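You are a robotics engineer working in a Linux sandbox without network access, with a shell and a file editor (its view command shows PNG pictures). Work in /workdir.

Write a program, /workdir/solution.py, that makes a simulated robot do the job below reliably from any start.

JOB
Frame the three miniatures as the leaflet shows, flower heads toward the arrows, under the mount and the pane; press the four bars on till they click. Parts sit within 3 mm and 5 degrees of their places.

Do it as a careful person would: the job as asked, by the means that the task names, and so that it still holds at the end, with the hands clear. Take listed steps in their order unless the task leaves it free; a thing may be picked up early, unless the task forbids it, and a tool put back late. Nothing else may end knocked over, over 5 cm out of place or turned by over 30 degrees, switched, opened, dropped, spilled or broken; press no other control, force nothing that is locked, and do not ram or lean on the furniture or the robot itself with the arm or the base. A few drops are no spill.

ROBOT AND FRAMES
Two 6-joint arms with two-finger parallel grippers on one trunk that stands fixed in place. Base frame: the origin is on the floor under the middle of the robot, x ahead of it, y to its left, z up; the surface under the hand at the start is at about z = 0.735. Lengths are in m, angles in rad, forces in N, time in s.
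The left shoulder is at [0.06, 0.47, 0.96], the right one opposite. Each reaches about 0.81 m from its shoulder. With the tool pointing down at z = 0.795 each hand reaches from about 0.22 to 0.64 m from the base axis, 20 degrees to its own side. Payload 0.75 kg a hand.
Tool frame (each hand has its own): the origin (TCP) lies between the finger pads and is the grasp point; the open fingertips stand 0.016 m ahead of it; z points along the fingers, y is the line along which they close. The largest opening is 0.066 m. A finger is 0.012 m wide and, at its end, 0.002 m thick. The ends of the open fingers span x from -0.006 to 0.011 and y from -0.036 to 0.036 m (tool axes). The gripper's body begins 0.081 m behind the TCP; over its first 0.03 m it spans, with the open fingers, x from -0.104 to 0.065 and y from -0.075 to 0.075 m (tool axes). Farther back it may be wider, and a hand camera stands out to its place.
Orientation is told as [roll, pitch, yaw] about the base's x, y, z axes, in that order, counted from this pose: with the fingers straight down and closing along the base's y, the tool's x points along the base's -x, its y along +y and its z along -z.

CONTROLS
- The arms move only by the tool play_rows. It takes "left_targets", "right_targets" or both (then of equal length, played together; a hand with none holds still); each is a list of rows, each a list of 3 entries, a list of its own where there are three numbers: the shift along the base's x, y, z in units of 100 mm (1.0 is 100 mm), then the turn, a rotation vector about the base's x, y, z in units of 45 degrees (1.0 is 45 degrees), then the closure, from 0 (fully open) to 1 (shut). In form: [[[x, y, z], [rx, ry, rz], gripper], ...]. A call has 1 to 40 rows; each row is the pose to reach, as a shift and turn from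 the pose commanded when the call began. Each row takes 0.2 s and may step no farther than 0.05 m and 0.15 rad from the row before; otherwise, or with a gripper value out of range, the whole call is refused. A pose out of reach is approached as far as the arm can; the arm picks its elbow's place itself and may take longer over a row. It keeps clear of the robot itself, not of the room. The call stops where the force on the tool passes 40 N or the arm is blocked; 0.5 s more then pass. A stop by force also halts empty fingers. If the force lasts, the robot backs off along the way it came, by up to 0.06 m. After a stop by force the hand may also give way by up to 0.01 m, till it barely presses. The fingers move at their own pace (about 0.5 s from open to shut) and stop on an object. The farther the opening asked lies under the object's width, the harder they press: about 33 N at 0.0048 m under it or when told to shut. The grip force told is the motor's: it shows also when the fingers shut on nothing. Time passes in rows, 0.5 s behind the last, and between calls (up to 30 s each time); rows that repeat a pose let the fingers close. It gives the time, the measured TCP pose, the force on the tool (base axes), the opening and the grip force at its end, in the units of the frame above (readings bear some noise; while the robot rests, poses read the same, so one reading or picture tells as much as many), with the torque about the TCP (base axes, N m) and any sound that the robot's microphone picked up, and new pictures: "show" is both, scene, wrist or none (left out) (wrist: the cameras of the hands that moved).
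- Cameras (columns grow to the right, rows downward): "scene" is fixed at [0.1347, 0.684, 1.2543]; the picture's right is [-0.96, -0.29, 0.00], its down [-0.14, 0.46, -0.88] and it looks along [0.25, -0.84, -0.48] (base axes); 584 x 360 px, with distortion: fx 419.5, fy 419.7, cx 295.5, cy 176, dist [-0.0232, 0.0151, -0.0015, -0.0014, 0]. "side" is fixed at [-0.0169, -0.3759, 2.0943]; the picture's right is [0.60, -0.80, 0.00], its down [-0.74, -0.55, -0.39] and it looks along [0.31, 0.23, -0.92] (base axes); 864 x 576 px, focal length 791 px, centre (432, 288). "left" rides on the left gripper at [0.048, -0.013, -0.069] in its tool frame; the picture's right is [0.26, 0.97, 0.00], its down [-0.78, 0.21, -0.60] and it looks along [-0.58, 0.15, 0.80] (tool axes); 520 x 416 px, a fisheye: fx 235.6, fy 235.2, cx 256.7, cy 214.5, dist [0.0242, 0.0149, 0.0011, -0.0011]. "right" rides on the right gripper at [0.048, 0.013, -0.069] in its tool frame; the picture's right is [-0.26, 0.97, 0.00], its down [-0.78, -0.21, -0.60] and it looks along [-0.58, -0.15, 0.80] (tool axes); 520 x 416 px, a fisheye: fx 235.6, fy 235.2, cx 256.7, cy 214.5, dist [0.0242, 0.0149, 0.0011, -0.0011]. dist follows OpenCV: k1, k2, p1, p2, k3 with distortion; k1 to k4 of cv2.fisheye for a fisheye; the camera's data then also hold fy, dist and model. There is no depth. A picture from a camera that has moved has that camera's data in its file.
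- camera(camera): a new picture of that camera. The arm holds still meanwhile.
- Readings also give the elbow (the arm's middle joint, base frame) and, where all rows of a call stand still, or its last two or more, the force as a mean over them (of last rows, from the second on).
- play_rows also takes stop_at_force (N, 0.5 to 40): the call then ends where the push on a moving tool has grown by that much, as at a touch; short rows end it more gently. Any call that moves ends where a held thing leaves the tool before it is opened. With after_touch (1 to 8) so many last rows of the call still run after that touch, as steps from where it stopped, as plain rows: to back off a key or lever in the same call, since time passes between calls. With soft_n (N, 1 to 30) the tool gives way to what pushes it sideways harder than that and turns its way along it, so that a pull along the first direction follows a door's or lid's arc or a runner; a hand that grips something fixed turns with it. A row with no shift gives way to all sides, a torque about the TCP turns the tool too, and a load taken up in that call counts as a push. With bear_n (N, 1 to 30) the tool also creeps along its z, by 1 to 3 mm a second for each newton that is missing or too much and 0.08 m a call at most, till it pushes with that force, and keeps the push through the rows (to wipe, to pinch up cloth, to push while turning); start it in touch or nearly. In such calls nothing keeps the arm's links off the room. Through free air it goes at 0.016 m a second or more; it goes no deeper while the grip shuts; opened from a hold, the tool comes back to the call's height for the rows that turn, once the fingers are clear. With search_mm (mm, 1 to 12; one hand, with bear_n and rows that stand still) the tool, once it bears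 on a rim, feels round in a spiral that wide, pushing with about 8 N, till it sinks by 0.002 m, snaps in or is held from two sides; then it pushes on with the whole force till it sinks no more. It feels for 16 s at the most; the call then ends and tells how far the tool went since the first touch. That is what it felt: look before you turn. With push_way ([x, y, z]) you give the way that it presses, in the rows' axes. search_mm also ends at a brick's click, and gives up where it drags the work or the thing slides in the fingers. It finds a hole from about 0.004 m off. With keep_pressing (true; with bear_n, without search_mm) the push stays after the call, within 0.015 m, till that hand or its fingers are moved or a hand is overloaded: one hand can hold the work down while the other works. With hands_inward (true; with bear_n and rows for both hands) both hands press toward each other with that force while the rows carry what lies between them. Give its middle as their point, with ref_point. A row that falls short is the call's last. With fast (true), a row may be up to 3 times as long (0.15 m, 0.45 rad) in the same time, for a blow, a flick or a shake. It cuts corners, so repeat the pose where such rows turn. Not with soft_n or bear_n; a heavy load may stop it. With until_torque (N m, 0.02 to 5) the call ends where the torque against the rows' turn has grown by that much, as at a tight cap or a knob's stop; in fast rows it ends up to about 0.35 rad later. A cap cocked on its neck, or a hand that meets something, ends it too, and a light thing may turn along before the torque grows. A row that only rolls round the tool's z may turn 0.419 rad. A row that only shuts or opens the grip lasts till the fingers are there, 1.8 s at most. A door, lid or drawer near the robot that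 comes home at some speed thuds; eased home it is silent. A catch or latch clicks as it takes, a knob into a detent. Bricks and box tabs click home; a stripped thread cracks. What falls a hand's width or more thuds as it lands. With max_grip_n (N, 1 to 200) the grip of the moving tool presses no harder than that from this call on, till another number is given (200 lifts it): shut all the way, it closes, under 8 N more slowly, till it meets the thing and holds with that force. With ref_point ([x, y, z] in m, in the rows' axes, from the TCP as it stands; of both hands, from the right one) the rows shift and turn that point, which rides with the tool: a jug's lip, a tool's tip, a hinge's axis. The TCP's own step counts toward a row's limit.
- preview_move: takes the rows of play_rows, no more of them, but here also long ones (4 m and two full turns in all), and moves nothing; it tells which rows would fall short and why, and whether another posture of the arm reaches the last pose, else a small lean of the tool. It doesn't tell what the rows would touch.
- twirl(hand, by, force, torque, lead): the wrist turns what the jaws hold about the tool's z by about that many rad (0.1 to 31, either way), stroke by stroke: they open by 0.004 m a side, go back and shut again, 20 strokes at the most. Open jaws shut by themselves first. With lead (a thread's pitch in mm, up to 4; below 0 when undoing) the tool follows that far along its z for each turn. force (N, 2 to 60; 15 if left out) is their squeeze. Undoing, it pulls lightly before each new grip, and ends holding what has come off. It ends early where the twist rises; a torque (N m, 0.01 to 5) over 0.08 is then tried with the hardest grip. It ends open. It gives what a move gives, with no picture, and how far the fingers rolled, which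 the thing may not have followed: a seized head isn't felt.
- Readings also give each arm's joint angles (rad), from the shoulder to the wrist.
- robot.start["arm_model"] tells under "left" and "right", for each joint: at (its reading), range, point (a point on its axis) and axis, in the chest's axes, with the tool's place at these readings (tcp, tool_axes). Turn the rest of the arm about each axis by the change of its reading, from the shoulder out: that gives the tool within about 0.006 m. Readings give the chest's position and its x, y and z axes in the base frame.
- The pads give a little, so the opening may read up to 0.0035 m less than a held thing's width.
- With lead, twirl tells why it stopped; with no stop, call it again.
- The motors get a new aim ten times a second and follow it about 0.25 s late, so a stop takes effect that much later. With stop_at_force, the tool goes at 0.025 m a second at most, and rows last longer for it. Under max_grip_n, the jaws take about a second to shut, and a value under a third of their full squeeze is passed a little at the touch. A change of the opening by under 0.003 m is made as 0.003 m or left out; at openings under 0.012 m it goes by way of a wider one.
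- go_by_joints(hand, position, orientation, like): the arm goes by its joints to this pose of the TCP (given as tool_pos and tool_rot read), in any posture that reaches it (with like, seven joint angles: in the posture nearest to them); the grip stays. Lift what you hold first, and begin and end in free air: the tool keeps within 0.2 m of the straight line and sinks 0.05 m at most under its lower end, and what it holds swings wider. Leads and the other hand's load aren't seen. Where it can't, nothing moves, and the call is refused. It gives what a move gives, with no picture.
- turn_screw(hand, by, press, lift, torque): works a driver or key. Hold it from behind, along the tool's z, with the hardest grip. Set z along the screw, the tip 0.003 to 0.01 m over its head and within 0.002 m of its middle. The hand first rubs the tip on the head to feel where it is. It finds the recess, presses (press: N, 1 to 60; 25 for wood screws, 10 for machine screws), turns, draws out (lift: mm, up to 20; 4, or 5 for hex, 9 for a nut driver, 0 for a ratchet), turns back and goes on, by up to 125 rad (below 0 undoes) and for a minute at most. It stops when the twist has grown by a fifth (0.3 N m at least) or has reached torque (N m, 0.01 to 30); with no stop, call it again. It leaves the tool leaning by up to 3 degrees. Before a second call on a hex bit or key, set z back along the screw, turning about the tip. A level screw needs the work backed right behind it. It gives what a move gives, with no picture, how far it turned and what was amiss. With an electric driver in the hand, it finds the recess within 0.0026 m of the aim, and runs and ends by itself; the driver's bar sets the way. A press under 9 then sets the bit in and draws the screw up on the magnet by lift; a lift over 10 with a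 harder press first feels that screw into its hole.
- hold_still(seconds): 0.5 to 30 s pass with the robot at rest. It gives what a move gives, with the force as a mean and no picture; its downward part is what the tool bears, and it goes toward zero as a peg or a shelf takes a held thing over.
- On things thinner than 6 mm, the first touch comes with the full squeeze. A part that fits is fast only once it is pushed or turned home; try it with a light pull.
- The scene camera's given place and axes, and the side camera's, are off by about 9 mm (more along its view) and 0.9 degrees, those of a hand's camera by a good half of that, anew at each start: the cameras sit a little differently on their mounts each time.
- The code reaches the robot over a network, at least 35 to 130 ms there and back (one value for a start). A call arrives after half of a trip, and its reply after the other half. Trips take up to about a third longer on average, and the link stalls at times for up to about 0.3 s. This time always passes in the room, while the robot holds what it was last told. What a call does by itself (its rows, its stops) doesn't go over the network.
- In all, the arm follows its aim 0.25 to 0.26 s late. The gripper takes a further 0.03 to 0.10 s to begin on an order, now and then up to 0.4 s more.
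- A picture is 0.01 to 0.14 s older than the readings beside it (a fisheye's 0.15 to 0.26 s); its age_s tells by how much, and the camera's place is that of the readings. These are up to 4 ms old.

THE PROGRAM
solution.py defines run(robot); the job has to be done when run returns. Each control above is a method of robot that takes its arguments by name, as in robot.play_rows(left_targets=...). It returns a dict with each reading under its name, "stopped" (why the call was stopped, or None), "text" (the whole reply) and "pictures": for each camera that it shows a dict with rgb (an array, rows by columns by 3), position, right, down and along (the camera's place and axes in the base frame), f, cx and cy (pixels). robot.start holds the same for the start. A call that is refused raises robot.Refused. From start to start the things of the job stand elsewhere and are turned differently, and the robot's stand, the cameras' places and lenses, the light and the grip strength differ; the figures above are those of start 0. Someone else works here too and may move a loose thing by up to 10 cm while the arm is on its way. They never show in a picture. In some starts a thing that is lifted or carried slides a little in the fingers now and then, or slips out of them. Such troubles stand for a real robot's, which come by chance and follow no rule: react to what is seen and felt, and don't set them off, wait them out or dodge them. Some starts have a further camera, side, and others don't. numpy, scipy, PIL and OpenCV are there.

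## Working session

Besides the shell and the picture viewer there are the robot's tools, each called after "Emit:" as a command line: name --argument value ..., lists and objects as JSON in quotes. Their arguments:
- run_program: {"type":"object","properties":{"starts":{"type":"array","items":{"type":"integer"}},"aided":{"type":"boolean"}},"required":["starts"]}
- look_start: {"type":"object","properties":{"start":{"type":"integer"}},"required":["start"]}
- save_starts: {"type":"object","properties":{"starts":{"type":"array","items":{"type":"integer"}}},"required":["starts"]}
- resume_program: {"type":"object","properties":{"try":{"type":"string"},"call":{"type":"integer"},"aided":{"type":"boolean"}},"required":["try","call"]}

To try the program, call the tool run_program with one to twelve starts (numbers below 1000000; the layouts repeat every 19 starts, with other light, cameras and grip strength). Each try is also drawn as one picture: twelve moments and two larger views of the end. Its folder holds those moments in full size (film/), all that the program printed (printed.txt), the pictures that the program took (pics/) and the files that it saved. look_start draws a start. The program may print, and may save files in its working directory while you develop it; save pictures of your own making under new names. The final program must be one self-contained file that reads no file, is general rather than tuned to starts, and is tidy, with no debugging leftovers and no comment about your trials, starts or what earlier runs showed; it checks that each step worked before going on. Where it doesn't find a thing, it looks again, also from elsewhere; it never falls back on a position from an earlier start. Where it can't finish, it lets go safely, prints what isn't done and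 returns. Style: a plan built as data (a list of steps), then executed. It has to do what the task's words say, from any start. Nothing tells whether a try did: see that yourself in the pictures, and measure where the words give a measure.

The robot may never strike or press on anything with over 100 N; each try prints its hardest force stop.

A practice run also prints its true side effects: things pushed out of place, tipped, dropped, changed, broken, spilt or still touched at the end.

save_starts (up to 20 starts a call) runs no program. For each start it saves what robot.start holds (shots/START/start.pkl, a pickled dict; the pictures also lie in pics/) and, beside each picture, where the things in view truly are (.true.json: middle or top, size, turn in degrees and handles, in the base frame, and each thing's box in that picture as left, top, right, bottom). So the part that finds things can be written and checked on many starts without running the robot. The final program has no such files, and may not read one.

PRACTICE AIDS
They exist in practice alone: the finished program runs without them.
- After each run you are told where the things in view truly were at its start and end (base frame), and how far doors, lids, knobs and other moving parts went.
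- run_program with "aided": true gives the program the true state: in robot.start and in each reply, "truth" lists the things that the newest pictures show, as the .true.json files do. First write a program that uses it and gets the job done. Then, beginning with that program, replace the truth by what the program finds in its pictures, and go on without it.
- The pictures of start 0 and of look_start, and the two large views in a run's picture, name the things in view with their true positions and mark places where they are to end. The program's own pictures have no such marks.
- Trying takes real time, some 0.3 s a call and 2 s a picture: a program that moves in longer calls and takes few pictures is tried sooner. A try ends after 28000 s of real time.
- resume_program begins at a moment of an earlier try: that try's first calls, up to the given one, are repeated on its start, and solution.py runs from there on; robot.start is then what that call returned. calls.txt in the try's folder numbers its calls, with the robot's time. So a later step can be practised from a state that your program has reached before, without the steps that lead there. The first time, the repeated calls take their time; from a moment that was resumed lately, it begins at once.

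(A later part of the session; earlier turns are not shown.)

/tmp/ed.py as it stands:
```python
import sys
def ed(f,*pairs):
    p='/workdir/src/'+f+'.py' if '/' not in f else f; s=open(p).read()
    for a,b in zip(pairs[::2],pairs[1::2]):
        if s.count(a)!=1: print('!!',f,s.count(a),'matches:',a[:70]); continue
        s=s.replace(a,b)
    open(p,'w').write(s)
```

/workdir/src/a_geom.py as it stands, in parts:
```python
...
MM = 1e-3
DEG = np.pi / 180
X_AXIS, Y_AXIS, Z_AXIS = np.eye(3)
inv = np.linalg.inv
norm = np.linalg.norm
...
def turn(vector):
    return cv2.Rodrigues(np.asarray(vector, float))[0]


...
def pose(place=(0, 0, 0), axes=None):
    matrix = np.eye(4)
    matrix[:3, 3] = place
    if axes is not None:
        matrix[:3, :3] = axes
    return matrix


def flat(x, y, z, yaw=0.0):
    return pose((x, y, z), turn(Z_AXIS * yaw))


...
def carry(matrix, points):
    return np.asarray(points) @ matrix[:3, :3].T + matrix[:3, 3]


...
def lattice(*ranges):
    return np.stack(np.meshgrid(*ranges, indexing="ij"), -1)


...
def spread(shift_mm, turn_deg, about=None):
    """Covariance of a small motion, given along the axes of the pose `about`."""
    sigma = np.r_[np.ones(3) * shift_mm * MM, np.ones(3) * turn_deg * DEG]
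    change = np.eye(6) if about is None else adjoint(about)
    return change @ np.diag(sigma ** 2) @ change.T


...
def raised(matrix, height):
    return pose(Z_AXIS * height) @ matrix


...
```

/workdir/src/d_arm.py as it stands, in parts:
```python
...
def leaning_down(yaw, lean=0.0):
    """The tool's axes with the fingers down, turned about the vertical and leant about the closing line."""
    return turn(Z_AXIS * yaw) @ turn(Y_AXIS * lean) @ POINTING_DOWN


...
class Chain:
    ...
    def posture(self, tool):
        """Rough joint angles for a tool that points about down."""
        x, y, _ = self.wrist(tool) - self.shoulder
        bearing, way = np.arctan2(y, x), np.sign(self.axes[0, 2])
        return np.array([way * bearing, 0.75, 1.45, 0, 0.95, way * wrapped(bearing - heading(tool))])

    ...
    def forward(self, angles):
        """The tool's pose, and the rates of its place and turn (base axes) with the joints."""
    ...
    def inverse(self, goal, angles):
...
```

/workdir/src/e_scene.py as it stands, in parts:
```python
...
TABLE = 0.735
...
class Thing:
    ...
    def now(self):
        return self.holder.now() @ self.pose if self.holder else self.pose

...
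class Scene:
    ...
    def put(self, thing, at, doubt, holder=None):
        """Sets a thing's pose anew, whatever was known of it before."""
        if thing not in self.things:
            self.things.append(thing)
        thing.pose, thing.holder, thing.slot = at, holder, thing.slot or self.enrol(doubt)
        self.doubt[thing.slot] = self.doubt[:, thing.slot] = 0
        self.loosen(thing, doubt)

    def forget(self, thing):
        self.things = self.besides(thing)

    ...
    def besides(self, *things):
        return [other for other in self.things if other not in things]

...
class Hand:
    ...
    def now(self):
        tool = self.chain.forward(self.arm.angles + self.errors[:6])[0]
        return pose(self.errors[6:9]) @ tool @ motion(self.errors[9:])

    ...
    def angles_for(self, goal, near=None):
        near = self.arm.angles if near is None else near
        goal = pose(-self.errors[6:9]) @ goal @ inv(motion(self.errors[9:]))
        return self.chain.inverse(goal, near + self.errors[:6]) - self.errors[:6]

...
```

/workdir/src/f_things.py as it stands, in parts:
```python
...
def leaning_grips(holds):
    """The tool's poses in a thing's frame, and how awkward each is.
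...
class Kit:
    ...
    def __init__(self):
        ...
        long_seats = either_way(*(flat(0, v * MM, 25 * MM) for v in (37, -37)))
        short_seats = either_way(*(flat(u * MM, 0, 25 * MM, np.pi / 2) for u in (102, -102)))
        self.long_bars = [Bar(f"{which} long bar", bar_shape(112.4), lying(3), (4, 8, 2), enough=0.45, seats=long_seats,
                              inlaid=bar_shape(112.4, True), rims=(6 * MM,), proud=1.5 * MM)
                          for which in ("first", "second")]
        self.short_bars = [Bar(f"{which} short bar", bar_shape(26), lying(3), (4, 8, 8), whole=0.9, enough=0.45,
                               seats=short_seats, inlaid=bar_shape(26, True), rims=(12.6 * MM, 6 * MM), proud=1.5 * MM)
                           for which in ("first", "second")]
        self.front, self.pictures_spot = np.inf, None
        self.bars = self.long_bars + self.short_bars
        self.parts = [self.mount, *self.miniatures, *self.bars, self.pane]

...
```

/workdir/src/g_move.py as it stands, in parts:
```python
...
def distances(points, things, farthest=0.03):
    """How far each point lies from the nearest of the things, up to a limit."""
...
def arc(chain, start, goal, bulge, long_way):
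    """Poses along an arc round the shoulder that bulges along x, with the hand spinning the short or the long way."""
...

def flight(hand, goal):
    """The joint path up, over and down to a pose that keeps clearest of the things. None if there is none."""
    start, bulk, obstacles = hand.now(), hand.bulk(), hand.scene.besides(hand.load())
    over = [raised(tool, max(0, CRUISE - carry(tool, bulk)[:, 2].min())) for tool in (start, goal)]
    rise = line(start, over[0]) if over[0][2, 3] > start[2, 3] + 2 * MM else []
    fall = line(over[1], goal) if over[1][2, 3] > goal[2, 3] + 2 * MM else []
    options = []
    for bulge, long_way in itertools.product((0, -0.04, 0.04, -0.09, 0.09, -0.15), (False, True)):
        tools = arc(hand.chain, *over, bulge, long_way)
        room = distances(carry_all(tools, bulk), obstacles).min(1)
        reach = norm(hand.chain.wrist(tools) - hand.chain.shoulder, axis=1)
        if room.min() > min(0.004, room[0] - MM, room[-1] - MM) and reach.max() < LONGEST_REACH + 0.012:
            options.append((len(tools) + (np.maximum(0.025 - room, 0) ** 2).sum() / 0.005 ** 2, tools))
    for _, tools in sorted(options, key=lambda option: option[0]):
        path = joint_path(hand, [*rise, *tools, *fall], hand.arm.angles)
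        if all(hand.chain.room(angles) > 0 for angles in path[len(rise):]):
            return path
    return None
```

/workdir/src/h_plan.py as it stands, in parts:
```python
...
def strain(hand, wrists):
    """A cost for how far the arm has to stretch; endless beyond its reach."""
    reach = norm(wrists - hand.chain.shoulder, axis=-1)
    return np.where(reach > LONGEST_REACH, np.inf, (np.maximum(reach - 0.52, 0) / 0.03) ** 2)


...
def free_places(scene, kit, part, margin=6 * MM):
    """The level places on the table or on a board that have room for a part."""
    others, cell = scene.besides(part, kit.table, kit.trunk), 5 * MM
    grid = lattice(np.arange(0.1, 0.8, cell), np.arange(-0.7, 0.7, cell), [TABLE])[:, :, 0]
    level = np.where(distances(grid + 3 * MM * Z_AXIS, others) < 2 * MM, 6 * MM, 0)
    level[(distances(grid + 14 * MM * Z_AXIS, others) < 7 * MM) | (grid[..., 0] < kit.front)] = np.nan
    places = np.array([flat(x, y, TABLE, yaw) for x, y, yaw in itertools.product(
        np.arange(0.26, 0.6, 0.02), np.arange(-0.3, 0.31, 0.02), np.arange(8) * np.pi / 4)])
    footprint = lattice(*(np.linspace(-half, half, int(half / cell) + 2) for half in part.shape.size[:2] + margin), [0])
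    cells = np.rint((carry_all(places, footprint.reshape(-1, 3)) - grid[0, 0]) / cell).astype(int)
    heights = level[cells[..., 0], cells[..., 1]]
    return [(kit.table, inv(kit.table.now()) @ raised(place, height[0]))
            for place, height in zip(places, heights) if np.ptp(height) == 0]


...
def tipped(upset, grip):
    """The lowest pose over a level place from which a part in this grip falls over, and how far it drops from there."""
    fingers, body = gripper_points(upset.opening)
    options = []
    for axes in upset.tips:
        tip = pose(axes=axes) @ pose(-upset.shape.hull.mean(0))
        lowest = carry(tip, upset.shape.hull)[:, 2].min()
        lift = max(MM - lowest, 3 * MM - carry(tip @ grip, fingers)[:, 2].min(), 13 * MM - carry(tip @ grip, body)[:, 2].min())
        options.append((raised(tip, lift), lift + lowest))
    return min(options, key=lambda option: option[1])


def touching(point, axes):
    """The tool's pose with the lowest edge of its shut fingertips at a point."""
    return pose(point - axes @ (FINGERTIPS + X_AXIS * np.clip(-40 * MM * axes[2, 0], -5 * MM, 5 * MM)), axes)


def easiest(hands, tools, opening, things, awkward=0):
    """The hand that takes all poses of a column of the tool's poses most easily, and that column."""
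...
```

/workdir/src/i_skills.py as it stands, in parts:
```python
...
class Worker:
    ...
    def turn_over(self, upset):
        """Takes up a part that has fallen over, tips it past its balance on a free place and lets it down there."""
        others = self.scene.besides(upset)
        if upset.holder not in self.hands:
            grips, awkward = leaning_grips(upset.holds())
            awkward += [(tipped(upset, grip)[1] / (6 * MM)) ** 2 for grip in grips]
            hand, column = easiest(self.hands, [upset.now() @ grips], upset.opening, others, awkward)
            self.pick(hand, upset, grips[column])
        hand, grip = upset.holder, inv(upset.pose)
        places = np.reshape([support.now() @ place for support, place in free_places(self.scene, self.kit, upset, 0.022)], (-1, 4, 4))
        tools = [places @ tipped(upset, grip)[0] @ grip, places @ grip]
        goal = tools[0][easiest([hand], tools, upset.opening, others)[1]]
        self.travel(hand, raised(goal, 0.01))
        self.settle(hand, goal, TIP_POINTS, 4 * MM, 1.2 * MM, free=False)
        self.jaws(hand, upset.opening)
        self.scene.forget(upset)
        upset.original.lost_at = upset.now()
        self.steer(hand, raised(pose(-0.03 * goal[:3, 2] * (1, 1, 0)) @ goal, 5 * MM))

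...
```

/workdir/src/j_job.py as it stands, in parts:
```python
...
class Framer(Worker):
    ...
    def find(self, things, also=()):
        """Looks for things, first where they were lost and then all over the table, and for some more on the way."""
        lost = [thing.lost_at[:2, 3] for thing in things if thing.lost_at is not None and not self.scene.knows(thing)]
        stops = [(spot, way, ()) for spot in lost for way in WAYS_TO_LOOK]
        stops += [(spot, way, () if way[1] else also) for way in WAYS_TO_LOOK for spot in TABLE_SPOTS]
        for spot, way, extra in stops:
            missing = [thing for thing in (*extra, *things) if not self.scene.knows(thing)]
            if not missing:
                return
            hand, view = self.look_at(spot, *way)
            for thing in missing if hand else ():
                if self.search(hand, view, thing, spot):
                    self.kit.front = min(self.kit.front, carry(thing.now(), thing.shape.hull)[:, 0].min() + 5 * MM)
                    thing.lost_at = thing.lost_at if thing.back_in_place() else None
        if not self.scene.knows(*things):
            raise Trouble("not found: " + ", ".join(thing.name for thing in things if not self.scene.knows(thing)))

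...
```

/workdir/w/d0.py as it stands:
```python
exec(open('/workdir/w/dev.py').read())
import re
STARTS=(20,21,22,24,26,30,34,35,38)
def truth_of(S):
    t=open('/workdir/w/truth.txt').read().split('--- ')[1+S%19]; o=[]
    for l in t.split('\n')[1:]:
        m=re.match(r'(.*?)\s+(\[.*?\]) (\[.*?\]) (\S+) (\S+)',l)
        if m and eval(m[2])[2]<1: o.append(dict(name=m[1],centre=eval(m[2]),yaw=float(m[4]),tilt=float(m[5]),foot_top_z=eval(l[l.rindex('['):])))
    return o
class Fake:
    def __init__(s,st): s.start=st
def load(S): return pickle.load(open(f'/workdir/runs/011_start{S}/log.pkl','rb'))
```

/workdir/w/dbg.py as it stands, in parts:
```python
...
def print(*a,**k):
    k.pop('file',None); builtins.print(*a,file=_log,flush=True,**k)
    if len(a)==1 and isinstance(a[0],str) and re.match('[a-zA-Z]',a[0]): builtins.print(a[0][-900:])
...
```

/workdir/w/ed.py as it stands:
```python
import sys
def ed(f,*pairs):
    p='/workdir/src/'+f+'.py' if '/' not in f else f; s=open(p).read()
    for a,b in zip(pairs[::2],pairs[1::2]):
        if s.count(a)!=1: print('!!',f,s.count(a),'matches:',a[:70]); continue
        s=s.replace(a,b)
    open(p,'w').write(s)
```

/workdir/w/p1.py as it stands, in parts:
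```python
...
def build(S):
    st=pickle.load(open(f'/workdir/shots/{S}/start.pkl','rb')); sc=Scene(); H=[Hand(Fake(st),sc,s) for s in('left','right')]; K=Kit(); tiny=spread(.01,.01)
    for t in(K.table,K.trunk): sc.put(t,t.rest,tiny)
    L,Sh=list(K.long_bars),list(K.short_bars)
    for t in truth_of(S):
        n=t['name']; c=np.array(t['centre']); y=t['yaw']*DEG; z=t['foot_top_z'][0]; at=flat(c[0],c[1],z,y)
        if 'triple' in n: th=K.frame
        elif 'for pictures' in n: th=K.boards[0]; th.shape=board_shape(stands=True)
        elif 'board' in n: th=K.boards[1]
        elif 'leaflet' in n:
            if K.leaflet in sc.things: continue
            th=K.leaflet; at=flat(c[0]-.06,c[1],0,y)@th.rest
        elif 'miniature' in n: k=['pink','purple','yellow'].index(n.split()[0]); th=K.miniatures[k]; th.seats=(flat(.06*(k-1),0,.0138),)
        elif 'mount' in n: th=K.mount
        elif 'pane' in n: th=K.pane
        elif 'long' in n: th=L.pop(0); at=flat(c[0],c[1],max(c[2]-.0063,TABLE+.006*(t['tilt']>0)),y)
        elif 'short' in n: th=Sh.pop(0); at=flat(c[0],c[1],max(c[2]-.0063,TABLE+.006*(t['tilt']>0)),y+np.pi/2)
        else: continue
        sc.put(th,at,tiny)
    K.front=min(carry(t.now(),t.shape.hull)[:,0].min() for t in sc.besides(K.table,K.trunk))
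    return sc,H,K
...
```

```bash
cd /workdir/w; export OMP_NUM_THREADS=1 OPENBLAS_NUM_THREADS=1; python3 - <<'E'
from ed import ed
ed('h_plan','''    """The level places on the table or on a board that have room for a part."""
    others, cell = scene.besides(part, kit.table, kit.trunk), 5 * MM
    grid = lattice(np.arange(0.1, 0.8, cell), np.arange(-0.7, 0.7, cell), [TABLE])[:, :, 0]
    level = np.where(distances(grid + 3 * MM * Z_AXIS, others) < 2 * MM, 6 * MM, 0)
    level[(distances(grid + 14 * MM * Z_AXIS, others) < 7 * MM) | (grid[..., 0] < kit.front)] = np.nan
    places = np.array([flat(x, y, TABLE, yaw) for x, y, yaw in itertools.product(
        np.arange(0.26, 0.6, 0.02), np.arange(-0.3, 0.31, 0.02), np.arange(8) * np.pi / 4)])
''','''    """The level places on a board, or on the table between the things, that have room for a part."""
    others, cell = scene.besides(part, kit.table, kit.trunk), 5 * MM
    grid = lattice(np.arange(0.1, 0.8, cell), np.arange(-0.7, 0.7, cell), [TABLE])[:, :, 0]
    beyond = ((grid < kit.spanned.min(0) + cell) | (grid > kit.spanned.max(0) - cell))[..., :2].any(2)
    level = np.where(distances(grid + 3 * MM * Z_AXIS, others) < 2 * MM, 6 * MM, 0)
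    level[(distances(grid + 14 * MM * Z_AXIS, others) < 7 * MM) | beyond] = np.nan
    places = np.array([flat(x, y, TABLE, yaw) for x, y, yaw in itertools.product(
        np.arange(0.26, 0.6, 0.02), np.arange(-0.5, 0.51, 0.02), np.arange(8) * np.pi / 4)])
''','''    for axes in upset.tips:
        tip = pose(axes=axes) @ pose(-upset.shape.hull.mean(0))''','''    for vector in upset.tips:
        tip = pose(axes=turn(vector)) @ pose(-upset.shape.hull.mean(0))''')
ed('f_things','self.front, self.pictures_spot = np.inf, None','self.spanned, self.pictures_spot = np.zeros((0, 3)), None')
ed('j_job','self.kit.front = min(self.kit.front, carry(thing.now(), thing.shape.hull)[:, 0].min() + 5 * MM)','self.kit.spanned = np.vstack([self.kit.spanned, carry(thing.now(), thing.shape.hull)])')
ed('g_move','''def flight(hand, goal):''','''def swing(hand, start, goal):
    """Poses along the way on which all joints turn evenly."""
    chain = hand.chain
    first, last = chain.inverse(start, hand.arm.angles), chain.inverse(goal, chain.posture(goal))
    return np.array([chain.forward(angles)[0] for angles in np.linspace(first, last, int(norm(last - first) / 0.08) + 3)[1:]])


def flight(hand, goal):''','''    options = []
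    for bulge, long_way in itertools.product((0, -0.04, 0.04, -0.09, 0.09, -0.15), (False, True)):
        tools = arc(hand.chain, *over, bulge, long_way)
''','''    arcs = [arc(hand.chain, *over, *way) for way in itertools.product((0, -0.04, 0.04, -0.09, 0.09, -0.15), (False, True))]
    options = []
    for tools in (*arcs, swing(hand, *over)):
''')
ed('i_skills','''        places = np.reshape([support.now() @ place for support, place in free_places(self.scene, self.kit, upset, 0.022)], (-1, 4, 4))
        tools = [places @ tipped(upset, grip)[0] @ grip, places @ grip]
        goal = tools[0][easiest([hand], tools, upset.opening, others)[1]]
''','''        goal = tipping_pose(self.scene, self.kit, upset)
''','hand, grip = upset.holder, inv(upset.pose)\n','hand = upset.holder\n')
ed('h_plan','''def touching(point, axes):''','''def tipping_pose(scene, kit, upset):
    """Where the hand that holds a part best lets it fall over: low, with room, and where it can be taken up again."""
    hand, grip, lifts = upset.holder, inv(upset.pose), np.array([0, 10, 20, 30]) * MM
    tool, tools, costs = tipped(upset, grip)[0] @ grip, [], []
    for margin, cost in ((16 * MM, 0), (6 * MM, 5)):
        for support, place in free_places(scene, kit, upset, margin):
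            at = support.now() @ place
            far = min(strain(each, at[:3, 3] + 0.2 * Z_AXIS).clip(0, 8) for each in scene.hands)
            tools += [raised(at @ tool, lift) for lift in lifts]
            costs += [cost + far + (lift / (8 * MM)) ** 2 for lift in lifts]
    tools = np.reshape(tools, (-1, 4, 4))
    return tools[easiest([hand], [tools], upset.opening, scene.besides(upset), costs)[1]]


def touching(point, axes):''')
ed('/workdir/w/p1.py','K.front=min(carry(t.now(),t.shape.hull)[:,0].min() for t in sc.besides(K.table,K.trunk))','K.spanned=np.vstack([carry(t.now(),t.shape.hull) for t in sc.besides(K.table,K.trunk)])')
E
cat > p2.py <<'E'
__name__='x'; exec(open('/workdir/w/p1.py').read())
for S in [int(a) for a in sys.argv[1:]] or range(19):
  s='%d:'%S
  for which in range(3):
    sc,H,K=build(S); t0=time.time()
    p=(K.miniatures[0],K.short_bars[0],K.long_bars[0])[which]
    if which==0: p.tips=[a*s*105*DEG for a in(X_AXIS,Y_AXIS) for s in(1,-1)]; holds=[(0,yaw,o*MM,1.2*MM) for yaw in(0,np.pi/2) for o in(-12,12)]
    else: p.tips=[X_AXIS*s*75*DEG for s in(1,-1)]; holds=[(0,0,o*p.shape.size[0],5*MM) for o in(-.45,.45)]
    grips,aw=leaning_grips(holds)
    aw+=[(tipped(p,g)[1]/.006)**2 for g in grips]; others=sc.besides(p)
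    try:
        hand,col=easiest(H,[p.now()@grips],p.opening,others,aw); grip=grips[col]; T,drop=tipped(p,grip); start=raised(p.now()@grip,.03)
        hand.arm.angles=hand.angles_for(start,hand.chain.posture(start)); sc.put(p,inv(grip),spread(1,1),hand)
        s+=' | %s lean %.0f'%(hand.side[0],np.arcsin(grip[2,0])/DEG)
        g=tipping_pose(sc,K,p); path=flight(hand,g); s+=' at %s drop %.0f'%((g[:2,3]*1e3).round(),1e3*(carry(g@p.pose,p.shape.hull)[:,2].min()-TABLE))
        s+=' rows %s'%(path and len(path))
        if path:
            hand.arm.angles=path[-1]; sc.forget(p); b=flight(hand,pose((0.3, np.copysign(0.52, hand.chain.shoulder[1]), 0.92), leaning_down(0))); s+=' back %s'%(b and len(b))
    except Trouble as e: s+=' '+str(e)
    s+=' %.0fs'%(time.time()-t0)
  print(s,flush=True)
E
python3 p2.py
```

```text
0: | l lean 35 at [340. -22.] drop 27 rows 60 back 21 1s | r lean -10 at [ 369. -495.] drop 58 rows 20 back 15 1s | r lean -5 at [ 375. -468.] drop 67 rows None 1s
1: | l lean 35 at [280.  18.] drop 17 rows 56 back 22 1s | r lean 0 at [ 305. -374.] drop 55 rows 30 back 31 1s | r lean 0 at [ 446. -266.] drop 55 rows 33 back 21 1s
2: | l lean 35 at [560. 278.] drop 17 rows 55 back 20 1s | r lean 0 at [ 336. -514.] drop 55 rows 45 back 15 1s | r lean 0 at [ 506. -207.] drop 69 rows 31 back 20 1s
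3: | l lean 35 at [ 407. -147.] drop 17 rows 56 back 27 1s | r lean 10 at [ 402. -306.] drop 60 rows 21 back 31 1s | r lean 0 no hand gets there 1s
4: | l lean 35 at [362.  60.] drop 27 rows None 1s | r lean 0 at [ 388. -394.] drop 55 rows 27 back 31 1s | r lean 0 at [ 374. -387.] drop 65 rows None 1s
5: | l lean 35 at [320. -22.] drop 17 rows 56 back 22 1s | r lean 0 at [ 376. -434.] drop 55 rows 21 back 15 1s no hand gets there 0s
6: | l lean 35 at [400. -42.] drop 17 rows None 1s | r lean 0 at [ 405. -424.] drop 55 rows 17 back 16 1s | r lean 0 at [ 446. -427.] drop 55 rows 19 back 20 1s
7: | l lean 35 at [380. 118.] drop 17 rows 50 back 20 1s | r lean 0 at [ 365. -294.] drop 55 rows 36 back 31 1s | r lean 5 no hand gets there 1s
8: | l lean 35 at [300. 118.] drop 17 rows 53 back 20 1s | r lean 0 at [ 345. -294.] drop 55 rows 52 back 31 1s | r lean 0 at [ 314. -173.] drop 65 rows 18 back 20 1s
9: | l lean 35 at [520. 378.] drop 17 rows 44 back 20 1s | l lean 5 at [503. 434.] drop 52 rows None 1s | r lean 0 at [ 314. -287.] drop 55 rows 32 back 20 1s
10: | l lean 35 at [520. 358.] drop 17 rows None 1s no hand gets there 0s | r lean 0 at [ 274. -287.] drop 65 rows None 1s
11: | l lean 35 at [380. -82.] drop 17 rows None 1s | r lean 0 at [ 405. -504.] drop 55 rows 17 back 16 1s | r lean 0 no hand gets there 0s
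12: | l lean 35 at [ 300. -182.] drop 17 rows 50 back 26 1s | r lean 0 at [ 308. -266.] drop 55 rows 26 back 31 1s | r lean 0 at [ 526. -407.] drop 59 rows 21 back 20 1s
13: | l lean 35 at [320.  -2.] drop 17 rows 55 back 21 1s | r lean 0 at [ 396. -374.] drop 55 rows 26 back 15 1s | r lean 0 at [ 526. -347.] drop 55 rows 17 back 20 1s
14: | l lean 35 at [362. 180.] drop 27 rows 48 back 26 1s | l lean 0 at [352.  94.] drop 49 rows 18 back 17 1s | r lean 0 at [ 354. -287.] drop 55 rows 31 back 20 1s
15: | l lean 35 at [560. 338.] drop 17 rows 43 back 20 1s | l lean 0 at [276.  54.] drop 49 rows 25 back 21 1s | r lean 0 at [ 314. -206.] drop 75 rows 30 back 19 1s
16: | l lean 35 at [402.  60.] drop 27 rows 56 back 27 1s | r lean 0 at [ 446. -288.] drop 55 rows 23 back 20 1s | r lean 0 no hand gets there 1s
17: | l lean 35 at [560. 278.] drop 17 rows 56 back 20 1s | r lean 0 at [ 352. -474.] drop 55 rows 22 back 15 1s | r lean 0 at [ 374. -447.] drop 55 rows None 1s
18: | l lean 35 at [342. 120.] drop 27 rows 49 back 28 1s | l lean 0 at [356.  54.] drop 49 rows 22 back 19 1s | r lean 0 at [ 354. -307.] drop 65 rows 28 back 20 1s
```

```bash
cd /workdir; ls; ls src w runs; wc -l src/*.py
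```

```text
pics
runs
shots
solution.py
src
start0
w
runs:
002_start5
003_start5
004_start1
004_start15
004_start8
005_start7
006_start7
007_start1
008_start1
009_start1
010_start1
011_start20
011_start21
011_start22
011_start24
011_start26
011_start29
011_start30
011_start34
011_start35
011_start38
012_start1
013_start39
013_start41
013_start45
013_start57
014_start45
015_start60
015_start62
015_start64
015_start67
015_start69
015_start73
016_start76
016_start92
017_start78
017_start80
017_start82
017_start84
017_start87
017_start89
017_start93
017_start94
018_start87
019_start87
020_start76
020_start82
020_start87
021_start87
021_start94
022_start1
022_start7

src:
a_geom.py
b_shapes.py
c_track.py
d_arm.py
e_scene.py
f_things.py
g_move.py
h_plan.py
i_skills.py
j_job.py

w:
a.png
a0.png
an1.py
an2.py
b.png
ba.py
ba1.py
base0.py
cam.py
d0.py
dbg.py
dev.py
ed.py
eyes.pkl
f1.py
f2.py
f3.py
f4.py
f5.py
f6.py
f7.py
f8.py
fing.pkl
fr1.py
fr2.py
fr3.py
fr4.py
fr5.py
fr6.py
fr7.py
frD.pkl
frS.pkl
g1.py
g2.py
hb.pkl
hb0.py
hb1.py
k1.py
k10.py
k11.py
k2.py
k3.py
k4.py
k5.py
k6.py
k7.py
k8.py
k9.py
kin.pkl
kin.py
lg.sh
lk.py
mk.sh
mont.py
mv.py
mv2.py
mv3.py
old
old2
old3
old4
old5
p1.py
p2.py
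pl.sh
plot.py
s1.py
s2.py
s3.py
scenes.png
sec.sh
side0.png
side1.png
side2.png
side3.png
st.py
t1.py
t2.py
truth.txt
x1.py
x10.py
x11.py
x2.py
x3.py
x4.py
x5.py
x6.py
x7.py
x8.py
x9.py
zoom.py
   114 src/a_geom.py
   257 src/b_shapes.py
   281 src/c_track.py
   144 src/d_arm.py
   251 src/e_scene.py
   175 src/f_things.py
    76 src/g_move.py
   198 src/h_plan.py
   274 src/i_skills.py
   247 src/j_job.py
  2017 total
```

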